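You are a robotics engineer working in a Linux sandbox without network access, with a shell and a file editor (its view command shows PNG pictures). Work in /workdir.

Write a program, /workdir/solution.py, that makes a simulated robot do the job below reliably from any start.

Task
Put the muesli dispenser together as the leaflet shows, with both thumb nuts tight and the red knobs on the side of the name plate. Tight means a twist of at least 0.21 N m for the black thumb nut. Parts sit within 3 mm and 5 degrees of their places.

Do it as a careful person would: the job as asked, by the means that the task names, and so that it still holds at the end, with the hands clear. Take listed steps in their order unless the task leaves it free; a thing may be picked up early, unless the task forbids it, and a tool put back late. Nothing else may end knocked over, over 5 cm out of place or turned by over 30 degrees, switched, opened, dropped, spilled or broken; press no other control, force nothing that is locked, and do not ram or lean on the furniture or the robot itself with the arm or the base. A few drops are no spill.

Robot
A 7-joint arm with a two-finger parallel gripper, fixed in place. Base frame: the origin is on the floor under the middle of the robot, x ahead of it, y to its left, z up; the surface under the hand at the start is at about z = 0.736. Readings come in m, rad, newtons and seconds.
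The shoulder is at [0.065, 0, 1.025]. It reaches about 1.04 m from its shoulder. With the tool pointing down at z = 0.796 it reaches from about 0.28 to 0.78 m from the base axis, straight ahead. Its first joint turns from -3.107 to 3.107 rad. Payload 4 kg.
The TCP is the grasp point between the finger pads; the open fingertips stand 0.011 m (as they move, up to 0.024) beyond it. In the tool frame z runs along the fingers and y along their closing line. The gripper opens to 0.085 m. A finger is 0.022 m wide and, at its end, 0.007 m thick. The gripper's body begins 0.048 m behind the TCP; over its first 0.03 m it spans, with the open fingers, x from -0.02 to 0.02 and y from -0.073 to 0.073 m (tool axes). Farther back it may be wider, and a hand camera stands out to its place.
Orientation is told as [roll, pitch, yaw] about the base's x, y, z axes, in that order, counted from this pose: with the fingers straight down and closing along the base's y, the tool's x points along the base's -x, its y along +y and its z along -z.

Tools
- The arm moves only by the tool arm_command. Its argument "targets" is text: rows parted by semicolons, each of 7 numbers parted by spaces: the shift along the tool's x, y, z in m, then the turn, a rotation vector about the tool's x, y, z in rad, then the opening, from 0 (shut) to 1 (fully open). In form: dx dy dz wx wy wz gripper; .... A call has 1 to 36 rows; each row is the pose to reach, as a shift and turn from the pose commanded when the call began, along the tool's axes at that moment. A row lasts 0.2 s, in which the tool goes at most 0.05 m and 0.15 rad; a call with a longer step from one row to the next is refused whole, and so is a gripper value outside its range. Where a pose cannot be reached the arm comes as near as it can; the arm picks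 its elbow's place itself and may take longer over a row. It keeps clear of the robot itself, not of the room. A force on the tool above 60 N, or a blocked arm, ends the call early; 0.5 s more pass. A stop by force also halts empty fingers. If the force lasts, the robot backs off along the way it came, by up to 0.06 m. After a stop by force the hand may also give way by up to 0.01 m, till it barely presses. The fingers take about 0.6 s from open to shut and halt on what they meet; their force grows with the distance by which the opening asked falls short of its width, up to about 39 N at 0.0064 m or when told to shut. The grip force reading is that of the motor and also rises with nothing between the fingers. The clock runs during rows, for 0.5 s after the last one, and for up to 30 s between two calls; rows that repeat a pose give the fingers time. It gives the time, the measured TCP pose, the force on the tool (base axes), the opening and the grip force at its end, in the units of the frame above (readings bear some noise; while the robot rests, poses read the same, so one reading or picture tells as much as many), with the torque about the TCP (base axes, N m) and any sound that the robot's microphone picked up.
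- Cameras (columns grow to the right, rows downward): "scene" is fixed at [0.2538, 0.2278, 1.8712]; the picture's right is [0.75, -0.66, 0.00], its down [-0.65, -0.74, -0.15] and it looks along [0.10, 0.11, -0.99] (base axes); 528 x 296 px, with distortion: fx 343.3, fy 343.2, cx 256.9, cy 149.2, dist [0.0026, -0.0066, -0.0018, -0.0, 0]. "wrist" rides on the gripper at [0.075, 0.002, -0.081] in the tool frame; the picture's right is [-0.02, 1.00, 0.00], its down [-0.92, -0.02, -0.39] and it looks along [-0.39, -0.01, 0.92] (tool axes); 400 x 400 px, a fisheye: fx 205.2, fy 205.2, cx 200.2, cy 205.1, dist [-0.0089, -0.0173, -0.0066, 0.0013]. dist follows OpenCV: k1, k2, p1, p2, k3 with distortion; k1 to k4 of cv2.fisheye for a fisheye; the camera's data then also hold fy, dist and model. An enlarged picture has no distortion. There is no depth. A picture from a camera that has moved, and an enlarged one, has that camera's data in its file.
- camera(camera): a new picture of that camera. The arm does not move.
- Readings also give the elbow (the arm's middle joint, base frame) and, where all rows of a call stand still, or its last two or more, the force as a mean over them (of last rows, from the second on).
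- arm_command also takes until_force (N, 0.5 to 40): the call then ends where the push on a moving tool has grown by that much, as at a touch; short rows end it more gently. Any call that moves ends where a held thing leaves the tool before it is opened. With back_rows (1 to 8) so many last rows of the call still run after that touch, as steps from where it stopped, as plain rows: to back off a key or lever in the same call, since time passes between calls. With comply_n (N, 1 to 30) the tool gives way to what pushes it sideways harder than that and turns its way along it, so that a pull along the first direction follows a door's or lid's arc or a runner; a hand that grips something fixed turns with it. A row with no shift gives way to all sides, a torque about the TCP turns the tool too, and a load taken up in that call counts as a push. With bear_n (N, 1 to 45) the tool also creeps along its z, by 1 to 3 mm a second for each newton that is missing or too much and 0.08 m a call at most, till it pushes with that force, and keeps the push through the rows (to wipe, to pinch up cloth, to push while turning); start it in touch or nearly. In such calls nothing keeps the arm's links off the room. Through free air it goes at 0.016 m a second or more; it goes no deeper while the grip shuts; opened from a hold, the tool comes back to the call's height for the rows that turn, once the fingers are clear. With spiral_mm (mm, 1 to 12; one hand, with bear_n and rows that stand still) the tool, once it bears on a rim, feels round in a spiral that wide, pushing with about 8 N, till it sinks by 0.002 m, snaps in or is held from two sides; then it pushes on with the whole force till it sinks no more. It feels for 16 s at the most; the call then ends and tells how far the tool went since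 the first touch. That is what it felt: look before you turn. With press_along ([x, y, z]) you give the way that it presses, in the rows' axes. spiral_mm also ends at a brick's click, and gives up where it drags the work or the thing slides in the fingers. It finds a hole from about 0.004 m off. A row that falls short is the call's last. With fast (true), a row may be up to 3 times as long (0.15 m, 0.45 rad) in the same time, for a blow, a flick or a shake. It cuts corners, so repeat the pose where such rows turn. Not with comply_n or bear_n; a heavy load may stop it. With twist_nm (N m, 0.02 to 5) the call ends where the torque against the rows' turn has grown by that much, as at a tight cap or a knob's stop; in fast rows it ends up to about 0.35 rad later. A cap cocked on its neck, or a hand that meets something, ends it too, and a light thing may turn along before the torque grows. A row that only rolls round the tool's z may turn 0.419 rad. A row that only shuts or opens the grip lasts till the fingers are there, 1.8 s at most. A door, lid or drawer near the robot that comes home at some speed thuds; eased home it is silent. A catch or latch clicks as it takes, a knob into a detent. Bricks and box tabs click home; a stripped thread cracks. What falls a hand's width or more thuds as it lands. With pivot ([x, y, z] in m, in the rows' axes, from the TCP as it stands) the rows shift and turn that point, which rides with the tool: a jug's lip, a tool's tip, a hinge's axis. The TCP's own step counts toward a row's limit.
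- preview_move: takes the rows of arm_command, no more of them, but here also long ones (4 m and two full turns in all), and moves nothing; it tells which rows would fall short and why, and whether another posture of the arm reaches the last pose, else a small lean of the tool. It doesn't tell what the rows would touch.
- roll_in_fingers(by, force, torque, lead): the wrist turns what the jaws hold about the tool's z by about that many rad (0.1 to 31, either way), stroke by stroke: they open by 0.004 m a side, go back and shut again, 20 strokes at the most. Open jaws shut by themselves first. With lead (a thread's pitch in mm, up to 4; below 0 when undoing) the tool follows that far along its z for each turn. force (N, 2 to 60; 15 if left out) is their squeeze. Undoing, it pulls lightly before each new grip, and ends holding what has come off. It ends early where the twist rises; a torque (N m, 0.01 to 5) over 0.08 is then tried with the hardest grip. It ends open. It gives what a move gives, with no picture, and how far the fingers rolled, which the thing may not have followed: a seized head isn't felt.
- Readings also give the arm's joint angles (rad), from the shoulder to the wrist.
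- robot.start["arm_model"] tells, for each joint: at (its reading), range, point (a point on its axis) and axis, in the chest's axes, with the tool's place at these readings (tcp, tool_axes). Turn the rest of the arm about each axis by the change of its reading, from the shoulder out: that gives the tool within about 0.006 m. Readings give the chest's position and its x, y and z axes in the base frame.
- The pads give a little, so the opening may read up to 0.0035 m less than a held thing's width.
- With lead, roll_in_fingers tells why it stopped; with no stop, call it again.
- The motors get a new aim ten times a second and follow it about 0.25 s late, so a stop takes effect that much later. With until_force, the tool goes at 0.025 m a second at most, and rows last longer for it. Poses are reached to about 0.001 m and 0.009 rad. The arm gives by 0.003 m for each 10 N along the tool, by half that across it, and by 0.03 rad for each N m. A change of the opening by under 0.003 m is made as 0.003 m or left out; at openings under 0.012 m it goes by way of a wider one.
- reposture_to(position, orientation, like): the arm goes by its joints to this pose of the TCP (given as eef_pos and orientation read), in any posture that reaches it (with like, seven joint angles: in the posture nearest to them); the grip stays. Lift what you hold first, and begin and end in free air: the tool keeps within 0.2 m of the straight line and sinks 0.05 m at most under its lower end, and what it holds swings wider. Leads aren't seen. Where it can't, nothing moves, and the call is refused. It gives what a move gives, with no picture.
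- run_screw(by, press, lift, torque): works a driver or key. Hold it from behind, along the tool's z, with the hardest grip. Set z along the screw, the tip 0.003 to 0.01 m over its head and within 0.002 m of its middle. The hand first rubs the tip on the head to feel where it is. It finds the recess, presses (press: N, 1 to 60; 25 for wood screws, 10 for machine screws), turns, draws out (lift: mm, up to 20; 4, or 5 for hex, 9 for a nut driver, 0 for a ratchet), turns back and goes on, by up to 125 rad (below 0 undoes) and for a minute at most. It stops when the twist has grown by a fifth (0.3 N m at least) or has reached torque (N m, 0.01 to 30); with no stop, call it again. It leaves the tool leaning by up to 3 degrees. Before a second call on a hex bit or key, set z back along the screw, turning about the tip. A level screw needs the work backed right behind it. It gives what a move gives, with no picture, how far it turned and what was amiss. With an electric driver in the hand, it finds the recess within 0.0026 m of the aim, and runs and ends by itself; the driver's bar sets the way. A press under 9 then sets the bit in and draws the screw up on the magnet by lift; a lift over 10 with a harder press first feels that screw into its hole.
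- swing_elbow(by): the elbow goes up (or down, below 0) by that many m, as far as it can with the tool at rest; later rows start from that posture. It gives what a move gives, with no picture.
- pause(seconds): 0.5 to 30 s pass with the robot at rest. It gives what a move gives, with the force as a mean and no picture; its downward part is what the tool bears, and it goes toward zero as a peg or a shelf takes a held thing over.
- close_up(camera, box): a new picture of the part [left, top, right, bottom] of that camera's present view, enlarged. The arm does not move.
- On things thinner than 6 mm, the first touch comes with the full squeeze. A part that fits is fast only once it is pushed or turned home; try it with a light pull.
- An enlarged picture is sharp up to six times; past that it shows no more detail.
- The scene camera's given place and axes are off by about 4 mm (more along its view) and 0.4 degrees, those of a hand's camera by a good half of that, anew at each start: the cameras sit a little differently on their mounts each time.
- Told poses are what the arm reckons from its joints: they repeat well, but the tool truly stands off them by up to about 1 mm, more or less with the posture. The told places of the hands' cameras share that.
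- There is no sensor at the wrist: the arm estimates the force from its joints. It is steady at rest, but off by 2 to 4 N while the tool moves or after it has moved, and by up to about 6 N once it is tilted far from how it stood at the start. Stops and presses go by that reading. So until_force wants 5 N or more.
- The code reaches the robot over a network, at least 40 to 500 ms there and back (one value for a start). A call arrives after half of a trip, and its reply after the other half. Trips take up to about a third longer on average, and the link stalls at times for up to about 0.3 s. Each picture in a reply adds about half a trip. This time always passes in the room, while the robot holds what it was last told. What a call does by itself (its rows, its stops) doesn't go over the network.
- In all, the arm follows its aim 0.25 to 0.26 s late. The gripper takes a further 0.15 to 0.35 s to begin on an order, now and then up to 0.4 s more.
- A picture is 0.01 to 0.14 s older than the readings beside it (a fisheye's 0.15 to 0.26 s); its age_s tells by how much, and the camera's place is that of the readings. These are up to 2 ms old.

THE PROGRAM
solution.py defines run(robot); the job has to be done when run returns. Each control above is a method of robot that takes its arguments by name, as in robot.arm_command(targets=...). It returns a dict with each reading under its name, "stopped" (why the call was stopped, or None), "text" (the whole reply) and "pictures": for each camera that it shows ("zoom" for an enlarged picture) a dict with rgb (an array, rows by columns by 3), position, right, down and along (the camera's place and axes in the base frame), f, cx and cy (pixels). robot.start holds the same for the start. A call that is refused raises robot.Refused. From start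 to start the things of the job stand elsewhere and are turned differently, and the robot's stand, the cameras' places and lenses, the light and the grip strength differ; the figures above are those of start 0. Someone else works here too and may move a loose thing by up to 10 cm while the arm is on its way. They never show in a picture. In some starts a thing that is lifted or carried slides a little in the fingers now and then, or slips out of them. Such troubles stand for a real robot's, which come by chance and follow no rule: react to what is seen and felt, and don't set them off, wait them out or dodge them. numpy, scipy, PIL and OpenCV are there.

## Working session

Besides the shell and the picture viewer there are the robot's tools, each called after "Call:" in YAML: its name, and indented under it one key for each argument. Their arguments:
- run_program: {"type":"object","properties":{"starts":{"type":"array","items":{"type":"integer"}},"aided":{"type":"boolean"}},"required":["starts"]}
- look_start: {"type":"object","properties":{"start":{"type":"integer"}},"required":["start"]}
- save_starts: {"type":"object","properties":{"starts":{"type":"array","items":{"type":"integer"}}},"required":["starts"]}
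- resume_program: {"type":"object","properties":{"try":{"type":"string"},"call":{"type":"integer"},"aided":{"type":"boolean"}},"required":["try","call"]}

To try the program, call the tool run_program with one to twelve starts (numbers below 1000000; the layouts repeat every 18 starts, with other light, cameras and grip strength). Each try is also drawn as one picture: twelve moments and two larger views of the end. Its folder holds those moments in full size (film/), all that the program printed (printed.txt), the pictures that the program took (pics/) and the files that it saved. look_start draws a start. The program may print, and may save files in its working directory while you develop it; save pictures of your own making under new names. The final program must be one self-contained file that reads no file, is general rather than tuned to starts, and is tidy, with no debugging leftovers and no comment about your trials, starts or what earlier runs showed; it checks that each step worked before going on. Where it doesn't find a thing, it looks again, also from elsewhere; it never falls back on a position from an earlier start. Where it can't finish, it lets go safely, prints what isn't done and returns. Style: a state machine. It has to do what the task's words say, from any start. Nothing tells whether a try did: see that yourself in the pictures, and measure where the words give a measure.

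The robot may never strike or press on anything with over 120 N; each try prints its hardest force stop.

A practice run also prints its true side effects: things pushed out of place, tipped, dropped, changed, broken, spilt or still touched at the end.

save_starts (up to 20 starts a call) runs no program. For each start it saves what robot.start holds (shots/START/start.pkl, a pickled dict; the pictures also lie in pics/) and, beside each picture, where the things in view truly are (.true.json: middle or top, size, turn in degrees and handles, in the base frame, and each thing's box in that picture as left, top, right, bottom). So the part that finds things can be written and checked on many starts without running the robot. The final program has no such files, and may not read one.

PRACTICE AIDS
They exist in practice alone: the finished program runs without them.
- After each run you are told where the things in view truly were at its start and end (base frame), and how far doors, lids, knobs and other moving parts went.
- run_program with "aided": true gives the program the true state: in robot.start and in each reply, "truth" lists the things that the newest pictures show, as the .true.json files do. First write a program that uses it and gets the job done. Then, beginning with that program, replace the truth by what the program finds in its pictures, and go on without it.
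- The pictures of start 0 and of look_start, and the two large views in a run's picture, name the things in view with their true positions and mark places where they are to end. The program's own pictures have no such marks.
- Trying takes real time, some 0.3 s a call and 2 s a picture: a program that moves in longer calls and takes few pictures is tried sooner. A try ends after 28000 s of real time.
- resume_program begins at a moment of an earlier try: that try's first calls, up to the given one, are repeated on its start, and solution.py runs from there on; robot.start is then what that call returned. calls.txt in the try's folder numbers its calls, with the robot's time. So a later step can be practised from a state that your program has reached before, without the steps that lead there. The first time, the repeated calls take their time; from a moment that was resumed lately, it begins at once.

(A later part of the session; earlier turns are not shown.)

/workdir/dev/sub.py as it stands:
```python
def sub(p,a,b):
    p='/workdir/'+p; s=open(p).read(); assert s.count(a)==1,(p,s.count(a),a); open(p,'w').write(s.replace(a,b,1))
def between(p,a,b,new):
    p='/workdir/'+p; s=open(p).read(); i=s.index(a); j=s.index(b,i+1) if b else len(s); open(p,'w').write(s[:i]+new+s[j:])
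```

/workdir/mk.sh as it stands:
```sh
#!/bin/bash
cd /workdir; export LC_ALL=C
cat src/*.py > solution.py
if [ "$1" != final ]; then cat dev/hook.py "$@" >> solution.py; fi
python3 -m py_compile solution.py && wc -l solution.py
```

```bash
cd /workdir && cat src/c_parts2.py src/g_plan.py
```

```text
# ------------------------------------------------- how the parts are handled

X, Y = np.array([1.0, 0, 0]), np.array([0, 1.0, 0])


@dataclass
class Site:
    """A place on a part for the fingers, in mm. They may go on past the point by the room.

    Fingers that come on a slant (degrees) tip the part as they shut.
    """
    point: tuple
    closing: np.ndarray
    width: float
    room: float
    leans: tuple
    cost: float = 0.0
    approach: tuple = (0, 0, -1)
    far_side_cost: float = 0.0
    margin: float = 9
    slants: tuple = (0,)


@dataclass
class Kind:
    """How a part is held and looked at, and the turns (degrees) after which it may also be left.

    It looks the same after each of `copies` turns about the axis; one that spins fits at any such turn.
    After the turns (degrees) and shifts (mm) that are called lookalikes it looks nearly the same.
    At least the share `plain` of its faces looks even. One that sags may tilt across the pads.
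    The dark faces of one that glares may show as bright as what is behind them.
    One that tumbles would fall toward the side on which it is held.
    """
    copies: int
    sights: tuple
    sites: tuple = ()
    rests: tuple = ()
    most_tilt: float = 180
    spins: bool = False
    axis: tuple = (0, 0, 1)
    lookalikes: tuple = ()
    plain: float = 0.0
    sags: bool = False
    glares: bool = False
    tumbles: bool = False

    def likenesses(self):
        turns = np.outer(np.arange(self.copies) * 2 * math.pi / self.copies, self.axis)
        return np.array([frame(rotation=turn(vector)) for vector in turns])


def leans(most, step=10):
    return tuple(range(-most, most + 1, step))


def all_round(point, closing, width, room, angles, cost, **more):
    """Sites for taking a part from the side or from below."""
    return [Site(point, closing, width, room, (0,), cost, turn(closing * angle * DEG) @ -UP, **more) for angle in angles]


ROLLED = tuple((0, angle, 0) for angle in (60, -60, 90, 30, -30))
KINDS = {
    "base": Kind(1, ((0, 0, 30, 150),)),
    "leaflet": Kind(1, ()),
    "pan": Kind(2, ((0, 0, 0, 130), (90, 0, 0, 75), (-90, 0, 0, 75)), (
        Site((0, 53.6, 12), Y, 2.6, 6.2, leans(40)),
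        Site((108.5, 0, 12), X, 2.6, 6.2, leans(40), 1.0)), most_tilt=65, plain=0.45, tumbles=True),
    "grate": Kind(2, ((0, 0, 0, 130), (85, 0, 5, 70), (-85, 0, 5, 70)), (
        Site((TAB_X, 0, 24), X, 3, 10, leans(50, 5), margin=6),),
        most_tilt=65, lookalikes=tuple((0, 0, 0, x, 0, 0) for x in (-14, -9, -5, 5, 9, 14)), sags=True),
    "deck": Kind(2, ((0, 0, 0, 120), (POST_X - 5, 0, -10, 40), (5 - POST_X, 0, -10, 40)), (
        Site((0, 0, 6), X, 68.4, 4.3, leans(20)),
        Site((0, 0, 6), Y, 75.6, 4.3, leans(30), 0.6)), most_tilt=65, plain=0.35),
    "nut": Kind(12, ((0, 0, 0, 80), (0, 0, 4, 30)), (
        Site((0, 0, 10.5), X, NUT_FLATS, 8, leans(45, 5), margin=7),
        Site((0, 0, 10.5), X, NUT_FLATS, 8, leans(55, 11), 0.4, margin=3.5),
        Site((0, 0, 10.5), turn(UP * 15 * DEG) @ X, NUT_FLATS + 0.6, 8, leans(55, 11), 0.7, margin=3.5),
        Site((0, 0, 10.5), X, NUT_FLATS, 3.3, leans(45, 15), 0.2, UP),
        Site((0, 0, NUT_TOP / 2), UP, NUT_TOP, 8, leans(45, 15), 1.0, Y),
        *all_round((0, 0, 10.5), X, NUT_FLATS, 7, (-90, 90), 0.2)), ((90, 0, 0), (180, 0, 0)), spins=True,
        lookalikes=((0, 0, 10), (0, 0, -10), (180, 0, 0)), plain=0.45, glares=True),
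    "chute": Kind(2, ((0, 0, 20, 110), (0, 0, 50, 60)), (
        Site((0, 0, 78), X, 58, 12, leans(60)),
        Site((0, 0, 78), Y, 58, 12, leans(60), 0.4),
        *all_round((0, 0, 55), X, 58, 3, range(75, 300, 15), 0.2),
        *all_round((0, 0, 48), Y, 58, 3, range(75, 300, 15), 0.4),
        *(site for z in (42, 76) for axis in (X, Y) for site in all_round((0, 0, z), axis, 58, 0, range(40, 330, 14), 0.9)),
        *all_round((0, 0, 55), X, 58, 0, (90, 270), 2.5, margin=14, slants=(-24, -12, 12, 24)),
        *all_round((0, 0, 45), Y, 58, 0, (90, 270), 2.5, margin=14, slants=(-24, -12, 12, 24)),
        Site((27, 0, 80), X, 3.9, 10, leans(45, 15), 1.2, margin=5)), ((90, 0, 0), (0, 90, 0), (180, 0, 0)),
        lookalikes=((0, 0, 90),), plain=0.3),
    "wheel": Kind(2, ((0, 0, 0, 110), (0, -10, 0, 60)), (
        Site((0, -55.5, 3), X, 8, 12, leans(50), far_side_cost=0.4),
        *all_round((0, 0, 0), Y, 44, -5.5, range(-90, 90, 15), 1.0),
        *(Site((0, 0, 0), roll @ X, (41, 37)[k % 2], (8, 14)[k % 2], leans(45, 15), 1.5, roll @ -UP)
          for k, roll in enumerate(turn(Y * angle * DEG) for angle in range(0, 180, 30)))), ROLLED,
        most_tilt=95, spins=True, axis=(0, 1, 0), lookalikes=ROLLED, plain=0.1),
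    "hopper": Kind(24, ((0, 0, 0, 130), (0, 0, 105, 75), (0, 0, 5, 50)), (
        Site((0, 48.5, 123), Y, 3, 13, leans(30)),
        Site((0, 48.5, 128), Y, 3, 10, leans(50, 5), 0.3),
        *all_round((0, 0, 11), Y, 62, 9, (-135, -120, -105, -90, 90, 105, 120, 135), 1.0)),
        ((90, 0, 0), (62.4, 0, 0), (180, 0, 0)), spins=True, plain=0.7, sags=True),
    "lid": Kind(24, ((0, 0, -40, 130), (0, 0, 5, 62)), (
        Site((0, 0, 27), Y, 23.8, 9.5, leans(50, 5)),
        Site((0, 38, 6), UP, 12.5, 8, leans(20), 1.5, -Y, margin=6, slants=(0, -25, 25))),
        ((149, 0, 0), (180, 0, 0), (28, 0, 0)), spins=True, plain=0.75),
}


def misfit(kind, pose, target):
    """Distance and angle between two poses of a part, leaving out turns that make no difference."""
    kind = KINDS[kind]
    if kind.spins:
        return gap_between(pose, target)[0], norm(shortest_turn(pose[:3, :3] @ kind.axis, target[:3, :3] @ kind.axis))
    return min((gap_between(like, target) for like in pose @ kind.likenesses()), key=lambda gap: gap[1])


@dataclass
class Step:
    """A part goes to the seat (mm) on a support. It enters that far above, with that much play.

    Where the fingers have no room at the seat, they let go that much short of it.
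    A part that ends farther aside than the slack is seated anew. One that lies low is hard to see from where it is let go.
    """
    name: str
    kind: str
    support: str
    seat: tuple
    entry: float
    play: float
    short: float = 0.0
    slack: float = 2.5
    lies_low: bool = False


# The pan goes in corner first and slides up to the rails there: shifts in mm, tilts in degrees.
CORNER_FIRST = ((3, 3, 19, 3.1, -1.6), (3, 3, 10.2, 3.1, -1.6), (-1, -1, 10.2, 3.1, -1.6), (-1, -1, 4.5, 0, 0))
# Wrong seats that look much like the right one: the pan up on its rails, the grate aside by the width of a wire.
WRONG_SEATS = {"pan": [(0, 0, 3.4, 3.8, 0), (0, 0, 3.4, -3.8, 0), (0, 0, 3.4, 0, 1.9), (0, 0, 3.4, 0, -1.9), (0, 0, 7, 0, 0)],
               "grate": [(x, y, 0, 0, 0) for x, y in circle(3.3, 8)]}
# A wheel may go into its slots turned about its axle, where that helps the arm to reach.
WHEEL_TURNS = (0, 4, -4, 15, -15, 30, -30)
THREAD_PITCH, THREAD_TURN = 1.25, 40.0


def leaflet_steps():
    pair = (("left", -1), ("right", 1))
    steps = [Step("pan", "pan", "base", (0, 0, PAN_SEAT), 14, 2, short=3.5, lies_low=True),
             Step("grate", "grate", "pan", (0, 0, PAN_FLOOR), PAN_TOP - PAN_FLOOR, 2, slack=1.5, lies_low=True),
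             Step("deck", "deck", "base", (0, 0, COLLAR_TOP), STUD_TOP - COLLAR_TOP, 1)]
    steps += [Step(f"{side} nut", "nut", "base", (x * POST_X, 0, COLLAR_TOP + DECK_TOP),
                   STUD_TOP - COLLAR_TOP - DECK_TOP, 1) for side, x in pair]
    steps += [Step(f"{side} chute", "chute", "deck", (x * WINDOW_X, 0, DECK_TOP - CHUTE_SHOULDER),
                   CHUTE_SHOULDER, 1.5) for side, x in pair]
    steps += [Step(f"{side} wheel", "wheel", f"{side} chute", (0, 0, CHUTE_AXLE),
                   CHUTE_TOP - CHUTE_AXLE + WHEEL_AXLE, 1.5) for side, _ in pair]
    steps += [Step(f"{side} hopper", "hopper", f"{side} chute", (0, 0, CHUTE_TOP - HOPPER_FLANGE),
                   HOPPER_FLANGE, 1.4) for side, _ in pair]
    steps += [Step(f"{side} lid", "lid", f"{side} hopper", (0, 0, HOPPER_TOP - LID_BRIM),
                   LID_BRIM, 2) for side, _ in pair]
    return steps


# ------------------------------------------------------------------ planning

HOVER, APPROACH, OVERVIEW, CRUISE = 0.025, 0.06, 0.15, 0.17
MOST_LEAN, HALF_PAD = 68 * DEG, 0.011
CLOCKWISE, LEAST_SWING = -1, 1.2


class Grip:
    """The tool's pose in a part's frame, with the width held and the opening before and after.

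    Once shut, a grip has no slant.
    """

    def __init__(self, site, lean, slant, side, size):
        scale, lean = size * MM, lean * DEG
        point, approach = np.array(site.point) * scale, np.array(site.approach, float)
        along, closing = turn(site.closing * lean) @ approach, side * site.closing
        self.width = site.width * scale
        self.gape = min(self.width + 2 * site.margin * MM, FULL_OPENING)
        # The square end of the pad is set over the point so that its leading corner just uses the room.
        pad = point - approach * (HALF_PAD * (math.cos(lean) + abs(math.sin(lean))) - site.room * scale)
        pad -= 0.6 * HALF_PAD * (along - approach * math.cos(lean))
        axes = np.column_stack([np.cross(closing, along), closing, along])
        square = frame(pad - along * (fingertip(self.width) - HALF_PAD), axes)
        self.pinch = frame(carry(inverse(square), point))
        self.pose = square @ self.pinch @ frame(rotation=turn(X * slant * DEG)) @ inverse(self.pinch)
        self.shut = Grip(site, lean / DEG, 0, side, size) if slant else self
        self.cost = site.cost + (site.far_side_cost if side < 0 else 0) + 0.03 * abs(slant)
        self.wall = -approach @ axes if site.width < 4 else None

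    def drawn_off(self, tool, distance):
        """The tool taken off the part: along a thin wall, or else as near to straight up as the fingers allow."""
        way = way_up(tool) if self.wall is None else tool[:3, :3] @ self.wall
        return raised(shifted(tool, way * min(distance, APPROACH)), max(distance - APPROACH, 0))


def grips_for(kind, size):
    """The grips in which only the pads meet the part; those on a thin wall are free by their sites."""
    part = Body(kind, SHAPES[kind], frame(), size)
    grips = [Grip(site, *way, size) for site in KINDS[kind].sites for way in itertools.product(site.leans, site.slants, SIDES)]
    return [grip for grip in grips
            if grip.wall is not None or clearance(hand_at(grip.shut.pose, grip.width + 4 * MM), [part]) > 0.5 * MM]


def awkwardness(tools):
    """A cost for a tool that leans, that closes on a slant or that has its camera underneath."""
    camera, slant, lean = tools[..., 2, 0], np.abs(tools[..., 2, 1]), np.arccos(np.clip(-tools[..., 2, 2], -1, 1))
    return np.where(lean < MOST_LEAN, 0.5 * lean + slant + 0.4 * np.maximum(-camera, 0), np.inf)


def ranked(grips, kind, *poses):
    """The grips that come from above where a part is taken and where it is left, each with its least cost, cheapest first."""
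    likes = KINDS[kind].likenesses()
    costs = [grip.cost + sum(awkwardness(pose @ likes @ hold.pose).min() for pose, hold in zip(poses, (grip, grip.shut)))
             for grip in grips]
    return [(costs[k], grips[k]) for k in np.argsort(costs) if costs[k] < math.inf]


def way_up(tool):
    """The steepest direction along the pads."""
    return unit(UP - tool[2, 1] * tool[:3, 1] - 0.01 * tool[:3, 2])


class Room:
    """What stands on the table, and which poses and ways are free for the arm."""

    def __init__(self, table):
        self.table = table
        self.stand = self.leaflet = None
        self.loose = []
        self.known_top = np.zeros((0, 2))

    def note_top(self, bodies):
        """The table reaches at least as far as the things that stand on it."""
        feet = np.vstack([self.known_top] + [body.corners()[:, :2] for body in bodies])
        self.known_top = cv2.convexHull(feet.astype(np.float32))[:, 0]

    def inside(self, point):
        """How far a point lies within the stretch of table that is known."""
        return cv2.pointPolygonTest(self.known_top, tuple(point[:2]), True)

    def rests(self, part):
        """Whether a part lies on the table in one of its steady ways."""
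        ups = np.array([(rest.pose @ KINDS[part.kind].likenesses())[:, 2, :3] for rest in rest_poses(part)])
        return abs(part.bottom - self.table) < 3 * MM and (ups @ part.pose[2, :3]).max() > math.cos(1 * DEG)

    def bodies(self, but=None):
        return [body for body in (self.stand, self.leaflet, *self.loose) if body is not None and body is not but]

    def free_space(self, tool, opening, obstacles, load=None, limit=0.02):
        """How near the arm, and a load given in the tool's frame, come to the obstacles."""
        least = limit
        for body in [hand_at(tool, opening)] + ([load.at(tool @ load.pose)] if load else []):
            if body.bottom < self.table + 0.5 * MM:
                return 0.0
            least = clearance(body, obstacles, least)
        spheres = arm_spheres(tool)
        return min([least] + [body.distance_to(spheres, least + 0.055) - 0.055 for body in obstacles])

    def admits(self, tool, opening, part=None):
        """Whether the hand can still get to a pose that was planned as free."""
        return strain(tool) < math.inf and self.free_space(tool, opening, self.bodies(but=part), limit=1 * MM) > -1 * MM

    def lets_swing(self, tool, direction, opening, obstacles):
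        """Whether a hand that swings about a stud may go on into this pose."""
        return (strain(tool) < 0.6 and direction * polar_of(tool)[5] < 1.6
                and self.free_space(tool, opening, obstacles, limit=2 * MM) >= 0)

    def stance(self, grip, part, rise, obstacles, bound=math.inf):
        """The cheapest of a part's like poses for this grip, with the way in from above: (cost, pose)."""
        options = []
        threads = part.kind == "nut" and abs(np.abs(self.stand.local(part.position)) - (POST_X, 0, STUD_TOP)).max() < 10
        swings = CLOCKWISE * np.linspace(LEAST_SWING, 0, 4) if threads else ()
        for pose in part.pose @ KINDS[part.kind].likenesses():
            tool = pose @ grip.pose
            if awkwardness(tool) < bound:
                cost = max(strain(tool), strain(raised(tool, rise))) + awkwardness(tool) + 0.03 * abs(polar_of(tool)[5])
                if KINDS[part.kind].tumbles:
                    cost += 4 * max(0.12 - self.inside(tool[:3, 3]), 0)
                options.append((cost, pose))
        best = (bound, None)
        for cost, pose in sorted(options, key=lambda option: option[0]):
            if cost >= best[0]:
                break
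            tool = pose @ grip.pose
            if strain(frame((*grip.drawn_off(tool, rise)[:2, 3], tool[2, 3] + rise), tool[:3, :3])) == math.inf:
                continue
            space = self.free_space(tool, grip.width, obstacles, limit=0.012)
            for height in np.linspace(0, max(rise + HOVER, APPROACH), 4):
                if space > 1 * MM:
                    space = self.free_space(grip.drawn_off(tool, height), grip.gape, obstacles, limit=space)
            cost += 50 * (0.012 - space)
            if space > 1 * MM and cost < best[0] and all(
                    self.lets_swing(swung(tool, part.position, swing), CLOCKWISE, grip.gape, obstacles) for swing in swings):
                best = (cost, pose)
        return best if best[1] is not None else (math.inf, None)

    def transfer(self, part, goal, rise, grips, bound=math.inf):
        """The best of the grips to take a part to a goal pose: (cost, grip, pose taken, pose left), or None."""
        obstacles, best = self.bodies(but=part), None
        for least, grip in ranked(grips, part.kind, part.pose, goal):
            if least >= bound:
                break
            take, taken = self.stance(grip, part, APPROACH, obstacles, bound - grip.cost)
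            if taken is not None:
                leave, left = self.stance(grip.shut, part.at(goal), rise, obstacles, bound - grip.cost - take)
                if left is not None:
                    bound = grip.cost + take + leave
                    best = (bound, grip, taken, left)
        return best

    def workable(self, part, rise, ranking, obstacles, most):
        """The first few of the ranked grips that the arm can take on a part where it is."""
        fitting = (grip for _, grip in ranking if self.stance(grip, part, rise, obstacles)[1] is not None)
        return list(itertools.islice(fitting, most))

    def spots(self, part):
        """The roomiest places for a part, on the stretch of table where things were seen standing."""
        low, high, least = self.known_top.min(0), self.known_top.max(0), min(part.reach, 0.055)
        rated = []
        for x, y in itertools.product(*[np.arange(a, b, 0.02) for a, b in zip(low, high)]):
            spot, inside = np.array([x, y, self.table]), self.inside((x, y))
            if inside > 0.04 and 0.33 < norm((spot - SHOULDER)[:2]) < 0.68:
                column = spot + np.outer((0.005, 0.05, 0.1, 0.15), UP)
                space = min(body.distance_to(column, 0.14) for body in self.bodies(but=part))
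                if space > least:
                    rated.append((min(space, inside + 0.05) - 0.03 * norm(spot - part.position), spot))
        chosen = []
        for _, spot in sorted(rated, key=lambda pair: -pair[0]):
            if all(norm(spot - other) > 0.08 for other in chosen):
                chosen.append(spot)
        return chosen[:5]

    def standings(self, part, rest):
        """For each free spot, the ways round in which a part can lie there in the given pose of rest."""
        yaws = [0.0] if len(yaws_for(rest)) == 1 else np.arange(0, 2 * math.pi, 30 * DEG)
        for spot in self.spots(part):
            poses = [upright(spot, yaw) @ rest.pose for yaw in yaws]
            ways = [part.at(pose) for pose in poses if all(
                clearance(part.at(raised(pose, height)), self.bodies(but=part)) > 8 * MM for height in (0, 0.05, 0.12))]
            if ways:
                yield ways

    def way_out(self, tool, opening, load):
        """Poses that lead up from a tool pose, and first aside if something overhangs."""
        def space(shift):
            if strain(raised(shifted(tool, shift), APPROACH)) == math.inf:
                return -1.0
            poses = [raised(shifted(tool, shift), height) for height in np.arange(0.01, 0.17, 0.03)]
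            return min(self.free_space(pose, opening, self.bodies(), load, 3 * MM) for pose in [shifted(poses[0], -shift / 2)] + poses)

        shifts = level(np.vstack([(0, 0), circle(0.03, 8), circle(0.06, 8)]), 0)
        aside = shifted(tool, shifts[0] if space(shifts[0]) > 2 * MM else max(shifts, key=space))
        return [tool, raised(tool, 0.01), raised(aside, 0.01), raised(aside, APPROACH)]

    def route(self, start, goal, opening, load):
        """Legs of poses that lead up, across and down to the goal, or None."""
        obstacles = self.bodies()
        first, last = polar_of(start), polar_of(goal)

        def leg(a, b):
            count = 2 + int(max(np.abs(b - a) * (35, 50, 50, 12, 12, 8)))
            return [within_reach(pose_of(polar)) for polar in np.linspace(a, b, count)]

        def space_on(poses, limit):
            for pose in poses:
                limit = self.free_space(pose, opening, obstacles, load, limit) if limit > 0 else limit
            return limit

        def lowest(pose):
            bodies = [hand_at(pose, opening)] + ([load.at(pose @ load.pose)] if load else [])
            return min(body.bottom for body in bodies)

        direct = leg(first, last)
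        at_ends, near = space_on([start, goal], 0.025), gap_between(start, goal)[0] < 0.05
        if near or min(map(lowest, direct)) > self.table + CRUISE:
            if space_on(direct, 0.025) > (0.8 * max(at_ends, 0) if near else 0.024):
                return [direct]
        floor = self.table + CRUISE + max(pose[2, 3] - lowest(pose) for pose in direct)
        best = (0.0, None)
        for height in floor + np.arange(0, 0.36, 0.04):
            for drawn_in in (0, 0.1):
                over = [np.array([*end[:2], max(end[2], height), *end[3:]]) for end in (first, last)]
                inner = [end - (0, min(drawn_in, max(end[1] - 0.36, 0)), 0, 0, 0, 0) for end in over]
                corners = [first, over[0], *inner, over[1], last]
                legs = [leg(a, b) for a, b in zip(corners, corners[1:])]
                space = space_on(legs[1] + legs[2] + legs[3], 0.024) / 3
                if space > best[0]:
                    space = space_on(legs[0][1:] + legs[4][:-1], space)
                if space > best[0] + 0.5 * MM:
                    best = (space, legs)
                if space > 0.007:
                    return legs
        return best[1]
```

```bash
cd /workdir && sed -n 1,420p src/h_job.py
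```

```text
# ------------------------------------------------------------------- the job

TABLE_ABOUT = 0.74
IN_HAND = (2 * MM, 0.3 * MM, 1 * MM, 0.7 * DEG, 3 * DEG, 0.3 * DEG, 0)
SAGGING = (2.5 * MM, 0.4 * MM, 1.5 * MM, 2 * DEG, 3 * DEG, 1.5 * DEG, 0)
ON_STUD = (0.7 * MM, 0.7 * MM, 1.5 * MM, 0, 0, 0.1, 0)
STANDING = (1.5 * MM, 1.5 * MM, 0.5 * MM, 0, 0, 0.5 * DEG, 0)
NUDGES = np.vstack([(0, 0), circle(1.3, 6)[[0, 3, 1, 4, 2, 5]], circle(2.3, 12)[1::2]])
TIGHT, MOST_ATTEMPTS = 0.25, 30


class Trouble(Exception):
    """A step did not go as planned. The place, if there is one, wants another look."""

    def __init__(self, message, place=None):
        super().__init__(message)
        self.place = place


@dataclass
class Errand:
    """One part is taken in a grip, to its seat (turned into a like pose) or to a spot on the table."""
    part: Body
    grip: Grip
    turned: np.ndarray = None
    spot: np.ndarray = None
    misses: int = 0
    height: float = 0.0


class Job:
    """A state machine: each state is a method that gives the next state, or None at the end."""

    def __init__(self, robot):
        self.arm = Arm(robot)
        self.room = Room(TABLE_ABOUT)
        self.steps = leaflet_steps()
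        self.built, self.drawn = {"base": np.eye(4)}, {"base": np.eye(4)}
        self.grips = {}
        self.errand = self.load = self.gripped = self.focus = self.anchor = None
        self.surveyed = False
        self.views, self.mirages = [], []
        self.attempts = self.balked = self.reseated = 0

    def run(self):
        state = self.unfold
        while state:
            try:
                state = state()
            except (Trouble, self.arm.robot.Refused, np.linalg.LinAlgError, ValueError) as trouble:
                print(f"{state.__name__}: {trouble}")
                self.focus = getattr(trouble, "place", None)
                self.attempts += 1
                state = None if state == self.finish else self.recover if self.attempts < MOST_ATTEMPTS else self.finish
        print("Not done: " + ", ".join(step.name for step in self.steps) if self.steps else "The dispenser is put together.")

    # ---- what is known

    @property
    def step(self):
        return self.steps[0]

    @property
    def scale(self):
        return self.room.stand.size * MM

    @property
    def part(self):
        return self.errand.part

    @property
    def grip(self):
        return self.errand.grip

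    @property
    def entry(self):
        """The height over its seat at which the part of the present step is still free."""
        return self.step.entry * self.scale + 4 * MM

    @property
    def short(self):
        return self.step.short * self.scale

    @property
    def lead(self):
        """How far a nut sinks for each radian."""
        return THREAD_PITCH * self.scale / (2 * math.pi)

    def held(self):
        return self.load.at(self.arm.pose @ self.load.pose)

    def height(self):
        return self.held().position[2] - self.seat()[2, 3]

    def seat(self, as_drawn=False):
        """Where the part of the present step belongs: on its support as that was built, or as the leaflet draws it."""
        support = (self.drawn if as_drawn else self.built)[self.step.support]
        return self.room.stand.pose @ support @ frame(np.array(self.step.seat) * self.scale)

    def drift(self, pose):
        """How far a pose lies aside of the drawn seat."""
        return (pose[:3, 3] - self.seat(as_drawn=True)[:3, 3]) * (1, 1, 0)

    def goals(self):
        """The poses in which the part of the present step may be let go."""
        turns = WHEEL_TURNS if self.step.kind == "wheel" else (0,)
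        return [self.seat() @ frame(UP * self.short, turn(Y * angle * DEG)) for angle in turns]

    def turned_to(self, pose):
        return frame(rotation=(inverse(self.seat()) @ pose)[:3, :3])

    def aim(self, x=0.0, y=0.0, z=0.0, tilt=(0, 0, 0)):
        """A pose for the load, set off from its seat; after each miss the aim lies a little elsewhere."""
        nudge = NUDGES[self.errand.misses] * self.step.play * MM
        return raised(self.seat() @ frame((*nudge, 0)) @ self.errand.turned @ frame((x, y, 0), turn(tilt)), z)

    def tool_for(self, pose):
        return pose @ inverse(self.load.pose)

    def sits(self, part, distance, angle):
        off, askew = misfit(part.kind, part.pose, self.seat())
        return off < distance and askew < angle

    def on_stud(self, part):
        offset = part.position - self.seat()[:3, 3]
        return part.kind == "nut" and norm(offset[:2]) < 6 * MM and self.sits(part, self.entry, 15 * DEG)

    def wanted(self):
        """The loose parts that the present step can use, the nearest to its seat first."""
        return sorted((body for body in self.room.loose if body.kind == self.step.kind),
                      key=lambda body: norm(body.position - self.seat()[:3, 3]))

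    def missing(self):
        kinds = [step.kind for step in self.steps]
        for body in self.room.loose:
            kinds.remove(body.kind)
        return kinds

    def middle_bearing(self):
        """The scene camera looks at the middle of the work."""
        eye = told_pose(self.arm.lenses["scene"].data)
        return bearing_of(eye[:3, 3] + eye[:3, 2] * (self.room.table - eye[2, 3]) / eye[2, 2])[0]

    # ---- moving

    def expect(self, stopped, goal):
        distance, angle = gap_between(self.arm.pose, goal)
        if stopped or distance > 6 * MM or angle > 3 * DEG:
            raise Trouble(stopped or "the arm fell short")

    def move(self, goal, **options):
        self.expect(self.arm.line(goal, **options), goal)

    def move_out(self):
        path = self.room.way_out(self.arm.pose, self.arm.opening, self.load)
        self.expect(self.arm.follow(paced(path, 0.35) + path[-1:]), path[-1])

    def travel(self, goal):
        arm = self.arm
        legs = self.room.route(arm.pose, goal, arm.opening, self.load)
        if legs is None and self.load:
            self.move_out()
            legs = self.room.route(arm.pose, goal, arm.opening, self.load)
        if legs is None:
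            raise Trouble("there is no free way")
        pace = 0.7 if self.load else 1.0
        rows = [pose for leg in legs if max(gap_between(leg[0], leg[-1])) > 1e-4 for pose in paced(leg, pace)]
        self.expect(arm.follow(rows + [goal] * 2), goal)
        if not self.load and goal[2, 3] > self.room.table + OVERVIEW:
            arm.raise_elbow()

    def touch(self, goal, speed, force=8):
        """Go toward the goal; tells whether something was met on the way."""
        stopped = self.arm.line(goal, speed=speed, rest=0, touching=True, until_force=force)
        if self.load and not self.holds():
            raise Trouble("the part left the fingers")
        return bool(stopped)

    def holds(self):
        return self.arm.opening > 1 * MM and abs(self.arm.opening - self.grip.width) < 5 * MM

    def lookout(self, bearing, radius, height=0.39, lean=15 * DEG, spin=0.0):
        """A free pose to look down from. Far to the left, the robot's own mast is in the elbow's way."""
        room, bearing = self.room, min(bearing, (60 + 80 * radius) * DEG)
        pose = within_reach(pose_of([bearing, radius, room.table + height, 0, -lean, spin]))
        for _ in range(12):
            if room.free_space(pose, self.arm.opening, room.bodies(), limit=0.04) < 0.03:
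                pose = within_reach(raised(pose, 0.02))
        return pose

    def let_go(self, pose):
        """Leave the part in that pose and draw the fingers away."""
        arm = self.arm
        self.part.pose, self.load = pose, None
        self.room.loose.append(self.part)
        arm.grip(self.grip.gape)
        self.move(within_reach(self.grip.drawn_off(arm.pose, 0.05)), speed=0.06)

    # ---- looking

    def views_of(self, body):
        views = [self.arm.look(body.point(sight[:3]), sight[3] * body.size * MM) for sight in KINDS[body.kind].sights]
        return [view for view in views if view]

    def look_down(self, outward):
        spot = (self.arm.pose @ self.arm.eye)[:3, 3] * (1, 1, 0) + UP * self.room.table
        return self.arm.look(spot + unit((spot - SHOULDER) * (1, 1, 0)) * outward, 0.23)

    def charts(self):
        """A chart of all that was looked over, and one of the place in question if there is one."""
        table = self.room.table
        sheets = [Sheet(view, table) for view in self.views]
        near = None if self.focus is None else Chart(sheets, table, self.focus, 0.3)
        middle = np.mean([sheet.eye for sheet in sheets], 0)
        return Chart(sheets, table, middle, 0.66) if self.surveyed else near, near

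    def fit_stand(self, views, others):
        """Find the stand near to where it was last seen well, or else where it was pushed."""
        room = self.room
        stand = room.stand.at(raised(self.anchor, room.table - self.anchor[2, 3]))
        others = room.bodies(but=room.stand) + others
        fit = near = Fit(stand, views, others, stand.pose, STANDING)
        if fit.count > 40:
            if fit.share < 0.6:
                fit = likelier(fit, Fit(stand, views, others, stand.pose, ON_TABLE, 14 * MM))
            if fit.share < 0.3:
                raise Trouble("the base is not where it was", stand.position)
            room.stand = fit.body
            if fit.share > 0.75 and (fit is not near or gap_between(fit.body.pose, stand.pose)[0] > 2 * MM):
                self.anchor = fit.body.pose
        return fit

    def fit_part(self, part, views):
        """Find how a loose part lies; it may also be turned so that it looks nearly the same."""
        others, about = self.room.bodies(but=part), frame(part.centre)
        freedom = ON_TABLE if self.room.rests(part) else LOOSE
        if self.on_stud(part):
            part, freedom = part.at(upright((*self.seat()[:2, 3], part.position[2]), yaw_of(part.pose))), ON_STUD
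        fit = best_seen(Fit(start, views, others, about, freedom) for start in lookalikes(part))
        if fit.share < (0.45 if freedom == ON_STUD else 0.7):
            fit = likelier(fit, Fit(fit.body, views, others, about, LOOSE, 10 * MM))
        return fit

    def fit_load(self, views):
        """Find how the part sits in the fingers."""
        tool, freedom = self.arm.pose, SAGGING if KINDS[self.load.kind].sags else IN_HAND
        held = self.load.at(tool @ self.gripped)
        fit, slid = fit_in_fingers(held, tool @ self.grip.pinch, freedom, views, self.room.bodies())
        if slid:
            self.gripped = inverse(tool) @ fit.body.pose
        if fit.share < 0.3:
            raise Trouble("the part is not seen in the fingers")
        self.load = fit.body.at(inverse(tool) @ fit.body.pose)
        return fit

    def fit_seated(self, part, views):
        """Find how a part lies that should be on its seat."""
        self.fit_stand(views, [])
        seat, others, axis = self.seat(), self.room.bodies(but=part), KINDS[part.kind].axis
        home = frame(seat[:3, 3], turn(shortest_turn(part.pose[:3, :3] @ axis, seat[:3, :3] @ axis)) @ part.pose[:3, :3])
        freedom = np.array(SEATED) + np.r_[0, 0, 0, axis, 0] * (10 * DEG if KINDS[part.kind].spins else 0)
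        fit = likelier(Fit(part.at(home), views, others, home, freedom, 3 * MM),
                       Fit(part, views, others, part.pose, LOOSE, 6 * MM))
        for x, y, z, *tilt in WRONG_SEATS.get(part.kind, ()):
            wrong = home @ frame(np.array([x, y, z]) * MM, turn(np.array([*tilt, 0]) * DEG))
            fit = likelier(fit, Fit(part.at(wrong), views, others, wrong, ON_TABLE, 2.5 * part.shape.blur * MM), 0.04)
        part.pose = fit.body.pose
        return fit

    def measure(self):
        """Look at the load and the stand; gives the load's height over its seat."""
        views = self.views_of(self.held())
        self.fit_load(views)
        self.fit_stand(views, [self.held()])
        return self.height()

    def sightings(self, kind, chart, near):
        """Fits for the parts of a kind, with their merits, in batches: the likelier ways of lying first."""
        stand, bodies = self.room.stand, self.room.bodies()
        body = Body(kind, SHAPES[kind], frame(), stand.size)
        rests = rest_poses(body)
        for poses in (rests[:1], rests[1:]):
            yield best_fits([place for pose in poses for place in chart.places(pose, 6, bodies)], self.views, bodies)
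        if kind == self.step.kind:
            places = [(0.6, body.at(raised(self.seat(), height))) for height in (0, self.entry - 4 * MM)]
            yield best_fits(places, self.views, bodies, LOOSE)
        if near and (kind == self.step.kind or self.surveyed):
            for poses, heights in ((rests, np.arange(1, 25, 2) * LAYER), (tilted_poses(body), (0, 3 * LAYER))):
                places = [place for pose in poses for place in near.places(pose, 3, [stand], 3, heights=heights)]
                over = [place for place in places if (np.abs(stand.local(place[1].centre)[:2]) < PLATE_HALF).all()]
                for some in (over, [place for place in places if place not in over]):
                    yield best_fits(some, self.views, bodies, LOOSE)

    def find(self, kind, charts):
        """Note the missing parts of a kind. A doubtful sighting counts only once the whole table was looked over."""
        room, count, rated, found = self.room, self.missing().count(kind), [], []
        built = [Body(kind, SHAPES[kind], room.stand.pose @ pose, room.stand.size)
                 for name, pose in self.built.items() if name.endswith(kind)]
        spacing = {kind: max(0.7 * np.ptp(SHAPES[kind].corners, axis=0).min() * self.scale, 0.02)}
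        # A part that has not been handled yet is unlikely to have toppled.
        oddness = 0.08 if kind == self.step.kind else 0.24
        for batch, sightings in enumerate(self.sightings(kind, *charts) if count else ()):
            for merit, fit in sightings:
                fit.share -= 0.15 * sum(fit.body.is_like(mirage) for mirage in self.mirages)
                if fit.share > SURE or self.surveyed:
                    rated.append((merit + fit.share - oddness * min(batch, 3), fit))
            found = []
            for _, fit in sorted(rated, key=lambda pair: -pair[0]):
                others = room.loose + [other.body for other in found]
                apart = all(norm(fit.body.centre - other.centre) > spacing.get(other.kind, 0.02) for other in others + built)
                if len(found) < count and apart and clearance(fit.body, [room.stand] + others) > -3 * MM:
                    found.append(fit)
            if sum(fit.share > SURE for fit in found) == count:
                break
        room.loose += [fit.body for fit in found]
        room.note_top(fit.body for fit in found if fit.share > SURE and lean_of(fit.body.pose) < 1 * DEG)
        return found

    def doubt(self, part, why):
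        """Forget a part, so that it is looked for anew."""
        self.room.loose.remove(part)
        self.mirages.append(part)
        return Trouble(why, part.centre)

    # ---- choosing an errand

    def direct_errand(self, parts):
        for goal in self.goals():
            best, bound = None, math.inf
            for part in parts:
                plan = self.room.transfer(part, goal, self.entry, self.grips[part.kind], bound)
                if plan:
                    bound, grip, part.pose, left = plan
                    best = Errand(part, grip, self.turned_to(left))
            if best:
                return best
        return None

    def errand_aside(self, part, rest, next_grips=()):
        """An errand to a pose of rest on a free spot, where one of the next grips can be taken."""
        room, obstacles = self.room, self.room.bodies(but=part)
        takers = room.workable(part, APPROACH, ranked(self.grips[part.kind], part.kind, part.pose, rest.pose), obstacles, 8)
        for ways in room.standings(part, rest) if takers else ():
            best, bound = None, math.inf
            for there in ways:
                later = min([grip.cost + room.stance(grip, there, APPROACH, obstacles)[0] for grip in next_grips], default=0)
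                plan = later < bound and room.transfer(part, there.pose, APPROACH, takers, bound - later)
                if plan:
                    bound, best = plan[0] + later, plan
            if best:
                part.pose = best[2]
                return Errand(part, best[1], spot=best[3])
        return None

    def errand_to_regrip(self, part):
        """An errand that stands a part where it can be taken in a grip that suits its seat."""
        for goal in self.goals():
            ranking = ranked(self.grips[part.kind], part.kind, goal)
            grips = self.room.workable(part.at(goal), self.entry, ranking, self.room.bodies(but=part), 6)
            if grips:
                return self.errand_aside(part, resting(part), grips)
        return None

    def errand_for_room(self, part):
        """An errand that takes a loose neighbour out of the hand's way."""
        room, obstacles = self.room, self.room.bodies(but=part)
        grips = ranked(self.grips[part.kind], part.kind, part.pose)
        if not room.workable(part, APPROACH, grips, obstacles, 1):
            for neighbour in sorted(room.loose, key=lambda body: norm(body.centre - part.centre))[1:5]:
                obstacles.remove(neighbour)
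                if room.workable(part, APPROACH, grips, obstacles, 1):
                    return self.errand_aside(neighbour, resting(neighbour))
        return None

    def errands(self, parts):
        """What can be done for the present step, the surest first."""
        toppled = [part for part in parts if min(map(lean_of, part.pose @ KINDS[part.kind].likenesses())) > 1]
        yield self.direct_errand([part for part in parts if part not in toppled])
        yield from map(self.errand_to_regrip, parts)
        for part in toppled:
            yield self.errand_aside(part, resting(part))
            yield self.direct_errand([part])
            for rest in rest_poses(part)[1:]:
                grips = [grip for _, grip in ranked(self.grips[part.kind], part.kind, rest.pose, frame())[:8]]
                yield grips and self.errand_aside(part, rest, grips)
        yield from map(self.errand_for_room, parts)
        yield from (self.errand_aside(part, rest) for part in parts for rest in rest_poses(part))

    def spot_for_load(self):
        """A pose in which the held part can be put down: on a free spot, or else where it was."""
        for ways in self.room.standings(self.part, resting(self.part)):
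            stances = [self.room.stance(self.grip.shut, there, APPROACH, self.room.bodies()) for there in ways]
            pose = min(stances, key=lambda stance: stance[0])[1]
            if pose is not None:
                return pose
        return self.part.pose

    # ---- states: finding things

    def straighten(self, bearing):
        """Go up into free air, and there to the posture with the elbow on top."""
        arm = self.arm
        height = 0.42 + (arm.pose[2, 3] - self.held().bottom if self.load else 0)
        above = within_reach(raised(arm.pose, max(self.room.table + height - arm.pose[2, 3], 0)))
        if arm.line(above, speed=0.15):
            arm.reposture(above)
        if not any(arm.reposture(self.lookout(bearing + aside, 0.45, height)) for aside in (0, 0.5, -0.5)):
            arm.raise_elbow()

    def unfold(self):
        arm = self.arm
        if arm.joints[1] < 0 or abs(arm.joints[2]) > 0.6:
            self.straighten(self.middle_bearing())
        arm.line(within_reach(raised(arm.pose, max(self.room.table + 0.39 - arm.pose[2, 3], 0))), speed=0.2)
        return self.survey

    def survey(self):
        self.views, self.surveyed = self.views[:3] if self.focus is not None else [], True
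```

```bash
cd /workdir && sed -n 420,760p src/h_job.py
```

```text
        self.views, self.surveyed = self.views[:3] if self.focus is not None else [], True
        middle = self.middle_bearing() + (0, 7, -7)[self.attempts % 3] * DEG
        for radius, lean, bearings, outwards in ((0.6, 15, (55, 33, 11, -11, -33, -55), (0.04, 0.26)),
                                                 (0.35, 0, (-51, -17, 17, 51), (-0.02,))):
            for bearing in bearings:
                self.travel(self.lookout(middle + bearing * DEG, radius, lean=lean * DEG))
                self.views += filter(None, map(self.look_down, outwards))
        return self.review if self.grips else self.find_base

    def find_base(self):
        room, chart = self.room, self.charts()[0]
        self.arm.lenses["wrist"].ground = np.median([np.median(view.image[::8, ::8], (0, 1)) for view in self.views], 0)
        places = [place for size in (0.92, 0.96, 1.0) for place in chart.places(Body("base", SHAPES["base"], frame(), size), 2)]
        room.stand = best_body(places, self.views, [], (*ON_TABLE[:2], 0.01, 0, 0, 0.1, 0.04))
        if not room.stand:
            raise Trouble("the base is not in sight")
        return self.find_leaflet

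    def find_leaflet(self):
        """The leaflet stands behind the work and faces the robot."""
        room, bearing, table = self.room, self.middle_bearing(), self.room.stand.position[2]
        chart = Chart([Sheet(view, table) for view in self.views], table, SHOULDER + turn(UP * bearing) @ X * 0.85, 0.4)
        facing = bearing - math.pi / 2 + np.arange(-45, 45, 1.2) * DEG
        places = [place for size in np.arange(0.83, 1.04, 0.025) for place in
                  chart.places(Body("leaflet", SHAPES["leaflet"], frame(), size), 1, yaws=facing)]
        room.leaflet = best_body(places, self.views, [room.stand], (*ON_TABLE[:6], 0.02))
        if not room.leaflet and self.attempts < 2:
            raise Trouble("the leaflet is not in sight")
        return self.calibrate

    def calibrate(self):
        room, views = self.room, []
        bearing, radius = bearing_of(room.stand.position)
        for spin, height, lean, inward in ((2.4, 0.27, 0, 0), (1.3, 0.22, 0.3, 0.1), (0, 0.36, 0.1, 0),
                                           (-1.3, 0.22, 0, 0.03), (-2.4, 0.26, 0.4, 0.1)):
            self.travel(self.lookout(bearing, min(radius - inward, 0.58), height, lean, spin))
            views += self.views_of(room.stand)
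        calibrate(self.arm.lenses["wrist"], [room.stand], views + nearest_views(self.views, room.stand, 4), [])
        if min(share_seen(room.stand, [view], []) for view in views) < 0.45:
            self.arm.lenses["wrist"].error = np.eye(4)
            raise Trouble("the base is not where it was")
        room.table, self.anchor = room.stand.position[2], room.stand.pose
        if room.leaflet:
            leaflet = room.leaflet.at(raised(room.leaflet.pose, room.table - room.leaflet.position[2]))
            room.leaflet = best_body([(1, leaflet)], self.views, [room.stand], (*ON_TABLE[:6], 0.02)) or leaflet
        room.note_top(room.bodies())
        self.grips = {kind: grips_for(kind, room.stand.size) for kind in KINDS}
        return self.find_parts

    def look_about(self):
        self.views, self.surveyed = [], False
        bearing, radius = bearing_of(self.focus)
        for aside, inward in ((-0.11, 0.12), (0, 0), (0.11, 0.12)):
            self.travel(self.lookout(bearing + aside / radius, np.clip(radius - inward, 0.33, 0.62)))
            self.views += filter(None, [self.arm.look(self.focus * (1, 1, 0) + UP * self.room.table, 0.23)])
        return self.review

    def review(self):
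        """Forget the parts that are no longer where they were, and follow the stand if it was moved."""
        room = self.room
        for body in [room.stand] + room.loose:
            others = room.bodies(but=body)
            fit = Fit(body, nearest_views(self.views, body, 3), others, body.pose, SEATED, 3 * MM, 2 * MM)
            if fit.count > 30 and fit.share < 0.45:
                if body is room.stand:
                    room.stand = best_body(self.charts()[0].places(resting(body), 3), self.views, others, ON_TABLE) or body
                    self.anchor = room.stand.pose
                else:
                    room.loose.remove(body)
        return self.find_parts

    def find_parts(self):
        charts = self.charts()
        for kind in ("deck", "pan", "grate", "hopper", "lid", "chute", "wheel", "nut"):
            self.find(kind, charts)
        if self.missing() and not self.surveyed:
            return self.survey
        if self.step.kind in self.missing() or self.missing() and not self.attempts:
            raise Trouble("not in sight: " + ", ".join(self.missing()), self.seat()[:3, 3] if self.attempts % 2 else None)
        self.focus = None
        return self.choose

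    # ---- states: taking a part

    def choose(self):
        self.errand, self.views = None, []
        if not self.steps:
            return self.finish
        if self.arm.twisted:
            self.straighten(bearing_of(self.arm.pose[:3, 3])[0])
        if self.focus is not None:
            return self.look_about
        if self.step.kind in self.missing():
            return self.survey
        if self.step.kind != "nut" and self.sits(self.wanted()[0], 6 * MM, 8 * DEG):
            return self.inspect
        return self.plan

    def plan(self):
        self.attempts += 1
        if self.attempts > MOST_ATTEMPTS:
            return self.finish
        parts = self.wanted()
        strays = [part for part in parts if not self.room.rests(part)]
        # Each time the hand has twice been kept from the part, the next best errand is tried.
        errands = itertools.islice(filter(None, self.errands(strays[:1] or parts)), 1 + self.balked // 2)
        self.errand = [None, *errands][-1]
        if not self.errand:
            raise self.doubt((strays or parts)[0], f"there is no way to take the {self.step.name}")
        return self.approach

    def approach(self):
        room, part, views = self.room, self.part, []
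        for height in (OVERVIEW, APPROACH):
            self.travel(within_reach(self.grip.drawn_off(part.pose @ self.grip.pose, height)))
            if height == OVERVIEW:
                self.arm.grip(self.grip.gape)
            fresh = self.views_of(part)
            views += fresh
            found = self.fit_part(part, views).body
            if share_seen(found, fresh, room.bodies(but=part)) < 0.45:
                raise self.doubt(part, f"the {part.kind} is not where it was")
            turned, part.pose = gap_between(found.pose, part.pose)[1], found.pose
            if self.on_stud(part):
                part.pose = upright(part.position, yaw_of(part.pose))
            if turned > 40 * DEG or not room.admits(part.pose @ self.grip.pose, self.grip.gape, part):
                return self.plan
        return self.grasp

    def grasp(self):
        arm, tool = self.arm, self.part.pose @ self.grip.pose
        self.touch(tool, 0.025, force=10)
        if gap_between(arm.pose, tool)[0] > 4 * MM:
            raise Trouble("something is in the fingers' way")
        arm.grip(0)
        if not self.holds():
            raise Trouble("the fingers missed")
        self.room.loose.remove(self.part)
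        self.gripped = frame((inverse(arm.pose) @ tool)[:3, 3] * (1, 0, 1)) @ inverse(self.grip.shut.pose)
        self.load, self.balked = self.part.at(self.gripped), 0
        return self.tighten if self.on_stud(self.part) else self.lift

    def lift(self):
        if self.room.rests(self.part):
            self.move_out()
        elif self.touch(raised(self.arm.pose, APPROACH), 0.025, force=15):
            raise Trouble("the part is caught")
        self.fit_load(self.views_of(self.held()))
        return self.bring if self.errand.spot is None else self.set_down

    def set_down(self):
        spot = self.errand.spot
        self.travel(within_reach(self.tool_for(raised(spot, 0.03))))
        self.fit_load(self.views_of(self.held()))
        if not self.touch(self.tool_for(raised(spot, 4 * MM)), 0.025):
            self.touch(self.tool_for(raised(spot, -1 * MM)), 0.006)
        self.let_go(spot)
        return self.choose

    # ---- states: fitting a part

    def bring(self):
        self.travel(within_reach(self.tool_for(self.aim(z=self.entry + HOVER))))
        return self.align

    def align(self):
        arm = self.arm
        for attempt in range(6):
            low = self.measure() < self.entry + 4 * MM
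            miss = np.linalg.norm((self.held().corners() - self.load.at(self.aim()).corners())[:, :2], axis=1).max()
            if not self.room.admits(self.tool_for(self.aim(z=self.short + 1 * MM)), self.grip.width):
                raise Trouble("the part has slid too far in the fingers")
            if low and miss < (0.4 * self.step.play + 0.25 * attempt) * MM:
                break
            # The arm makes no very short moves, so each correction goes by way of a pose higher up.
            above, goal = (self.tool_for(self.aim(z=self.entry + more)) for more in (8 * MM, 0))
            self.expect(arm.follow(paced([arm.pose, above], 0.2) + paced([above, goal], 0.15) + [goal]), goal)
        return self.start_thread if self.step.kind == "nut" else self.insert

    def insert(self):
        for x, y, z, *tilt in CORNER_FIRST if self.step.kind == "pan" else ((0, 0, self.step.short + 3, 0, 0),):
            met = self.touch(self.tool_for(self.aim(x * MM, y * MM, z * self.scale, np.array([*tilt, 0]) * DEG)), 0.015)
        if not met or self.height() < self.short + 5 * MM:
            # The play is used to make up for the drift of the parts below.
            back = -np.clip(self.drift(self.seat()), -0.8 * MM, 0.8 * MM)
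            self.touch(self.tool_for(shifted(self.aim(z=self.short - 0.7 * MM), back)), 0.006)
        # A part that sticks again and again deep in its guide is let go; the check after that decides.
        leeway = max(self.short + 1 * MM, 2.7 * MM, min(self.errand.misses, 3) * self.entry / 14)
        return self.release if self.measure() < leeway else self.retry

    def retry(self):
        self.move(raised(self.arm.pose, max(self.entry - self.height(), 4 * MM)), speed=0.04)
        if self.errand.misses + 1 == len(NUDGES):
            raise Trouble("the part does not go home")
        self.errand.misses += 1
        return self.align

    def stroke(self, direction):
        """Swing the hand about the stud as far as it is free to go; clockwise, it sinks with the thread.

        Gives the angle, and how much of it passed till the twist rose to that of a tight nut (infinite if it never did).
        """
        arm, errand, aims = self.arm, self.errand, []
        lead, watch = (self.lead, {"twist_nm": TIGHT}) if direction == CLOCKWISE else (0, {})
        for angle in np.arange(0, 3.3, 0.1):
            aim = self.aim(z=max(errand.height - lead * angle, 0), tilt=UP * direction * angle)
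            if aims and not self.room.lets_swing(self.tool_for(aim), direction, self.grip.gape, self.room.bodies()):
                break
            aims.append(aim)
        tools = [self.tool_for(aim) for aim in aims]
        stopped = arm.follow(paced([arm.pose] + tools, 1.0), touching=True, **watch)
        reached = math.inf
        if stopped and ("twist" in stopped or "torque" in stopped):
            reached = np.argmin([gap_between(arm.pose, tool)[1] for tool in tools])
            stopped = arm.follow(paced([arm.pose] + tools[reached + 1:-1] + tools[-1:], 1.0), touching=True)
        self.expect(stopped, tools[-1])
        errand.turned, errand.height = self.turned_to(aims[-1]), aims[-1][2, 3] - self.seat()[2, 3]
        return 0.1 * (len(aims) - 1), 0.1 * reached

    def start_thread(self):
        """Press the nut on the stud, turn it, and try with a light pull whether the thread has taken."""
        errand, turned = self.errand, self.errand.turned
        self.touch(self.tool_for(self.aim(z=self.entry - 8 * MM)), 0.005, force=6)
        errand.height = self.height()
        self.stroke(CLOCKWISE)
        self.move(self.tool_for(self.aim(z=errand.height + 1 * MM)), speed=0.005, touching=True)
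        self.touch(self.tool_for(self.aim(z=errand.height + 6 * MM)), 0.004, force=6)
        if self.height() > errand.height + 3.5 * MM:
            errand.turned = turned
            return self.retry
        self.move(self.tool_for(self.aim(z=errand.height + 0.5 * MM)), speed=0.005, touching=True)
        self.let_go(raised(self.seat() @ errand.turned, errand.height))
        return self.plan

    def tighten(self):
        """Run the nut down its whole thread, and on till it resists in three strokes in a row, in the last two at once.

        The twist reading is noisy, so one resisted stroke tells little.
        """
        arm, errand, turned, easy = self.arm, self.errand, 0.0, []
        errand.turned, errand.height = self.turned_to(self.part.pose), max(self.height(), 0)
        self.load = self.load.at(inverse(arm.pose) @ self.aim(z=errand.height))
        for _ in range(100):
            angle, free = self.stroke(CLOCKWISE)
            turned, easy = turned + angle, easy + [free]
            if turned > THREAD_TURN and easy[-3] < math.inf and max(easy[-2:]) < 0.55 or turned > 1.7 * THREAD_TURN:
                break
            arm.grip(self.grip.gape)
            self.stroke(-CLOCKWISE)
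            arm.grip(0)
            if not self.holds():
                raise Trouble("the nut left its stud")
        if min(easy[-4:]) == math.inf:
            print(f"The fingers slip on the {self.step.name} before the twist reads {TIGHT} N m.")
        self.let_go(self.aim())
        return self.check

    def release(self):
        self.let_go(self.held().pose)
        return self.check

    def seen_home(self):
        part = self.wanted()[0]
        self.views += self.views_of(part)
        fit = self.fit_seated(part, self.views)
        if fit.share < 0.3:
            raise Trouble(f"the {self.step.name} is not seen in its place", part.centre)
        centred = norm(self.drift(part.pose)) < (self.step.slack + 0.25 * self.reseated) * MM
        down = part.kind != "nut" or part.position[2] < self.seat()[2, 3] + 1.5 * MM
        return centred and down and self.sits(part, 2.6 * MM, 4 * DEG)

    def check(self):
        self.views = []
        return self.accept if self.seen_home() and not self.step.lies_low else self.inspect

    def inspect(self):
        """Look at the seat from a little way off."""
        part = self.wanted()[0]
        bearing, radius = bearing_of(part.centre)
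        top = part.corners()[:, 2].max() - self.room.table
        self.travel(self.lookout(bearing, radius - 0.15, top + 0.06, 25 * DEG))
        if self.seen_home():
            return self.accept
        self.reseated += 1
        return self.plan

    def accept(self):
        room, part = self.room, self.wanted()[0]
        local, drawn = inverse(room.stand.pose) @ np.array([part.pose, self.seat(as_drawn=True)])
        self.built[self.step.name] = upright((*local[:2, 3], drawn[2, 3]), wrap(yaw_of(local), math.pi))
        self.drawn[self.step.name] = drawn
        room.loose.remove(part)
        room.stand = room.stand.joined(part)
        self.steps.pop(0)
        self.attempts, self.balked, self.reseated, self.mirages = 0, 0, 0, []
        return self.choose

    # ---- states: when something went wrong, and the end

    def recover(self):
        arm = self.arm
        if self.errand:
            self.grip.cost += 0.1
            self.balked += self.part in self.room.loose and not self.on_stud(self.part)
        if self.load and self.holds() and self.errand.spot is None:
            self.errand.spot = self.spot_for_load()
            if not self.touch(within_reach(raised(arm.pose, APPROACH)), 0.025, force=12):
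                if arm.twisted:
                    self.straighten(bearing_of(arm.pose[:3, 3])[0])
                return self.set_down
        if self.errand and self.focus is None:
            self.focus = (self.held() if self.load else self.part).centre
        self.empty_hand()
        self.errand = None
        if arm.twisted:
            self.straighten(bearing_of(arm.pose[:3, 3])[0])
        return self.survey if self.focus is None else self.look_about

    def empty_hand(self):
        """Lower what is held till it rests, open the fingers and draw them up."""
        arm = self.arm
        if self.load and self.holds():
            arm.line(raised(arm.pose, self.room.table - self.held().bottom), speed=0.025, until_force=8)
        self.load = None
        if arm.asked == 0:
            arm.grip(max(self.grip.gape, arm.opening + 0.012))
        clear = self.grip.drawn_off(arm.pose, APPROACH) if self.errand else raised(arm.pose, 0.02)
        arm.line(within_reach(clear), speed=0.025, until_force=15)

    def finish(self):
        self.empty_hand()
        self.travel(self.lookout(self.middle_bearing() + 0.9, 0.46, 0.45))


def run(robot):
    Job(robot).run()
```

```bash
cd /workdir && cat > dev/e32.py <<'EOF'
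from sub import sub
sub('src/c_parts2.py', "((90, 0, 0), (62.4, 0, 0), (180, 0, 0)), spins=True, plain=0.7, sags=True),", "((90, 0, 0), (62.4, 0, 0), (180, 0, 0)), spins=True, plain=0.7, sags=True, tumbles=True),")
EOF
(cd dev && python3 e32.py) && ./mk.sh final && wc -l solution.py && python3 -c "import ast;ast.parse(open('solution.py').read())" && grep -n "tumbles" solution.py && grep -n -i "truth\|open(\|pickle\|hook" solution.py; cp solution.py tmp/solution_032.py
```

```text
2368 solution.py
2368 solution.py
533:    One that tumbles would fall toward the side on which it is held.
546:    tumbles: bool = False
568:        Site((108.5, 0, 12), X, 2.6, 6.2, leans(40), 1.0)), most_tilt=65, plain=0.45, tumbles=True),
603:        ((90, 0, 0), (62.4, 0, 0), (180, 0, 0)), spins=True, plain=0.7, sags=True, tumbles=True),
1497:                if KINDS[part.kind].tumbles:
```

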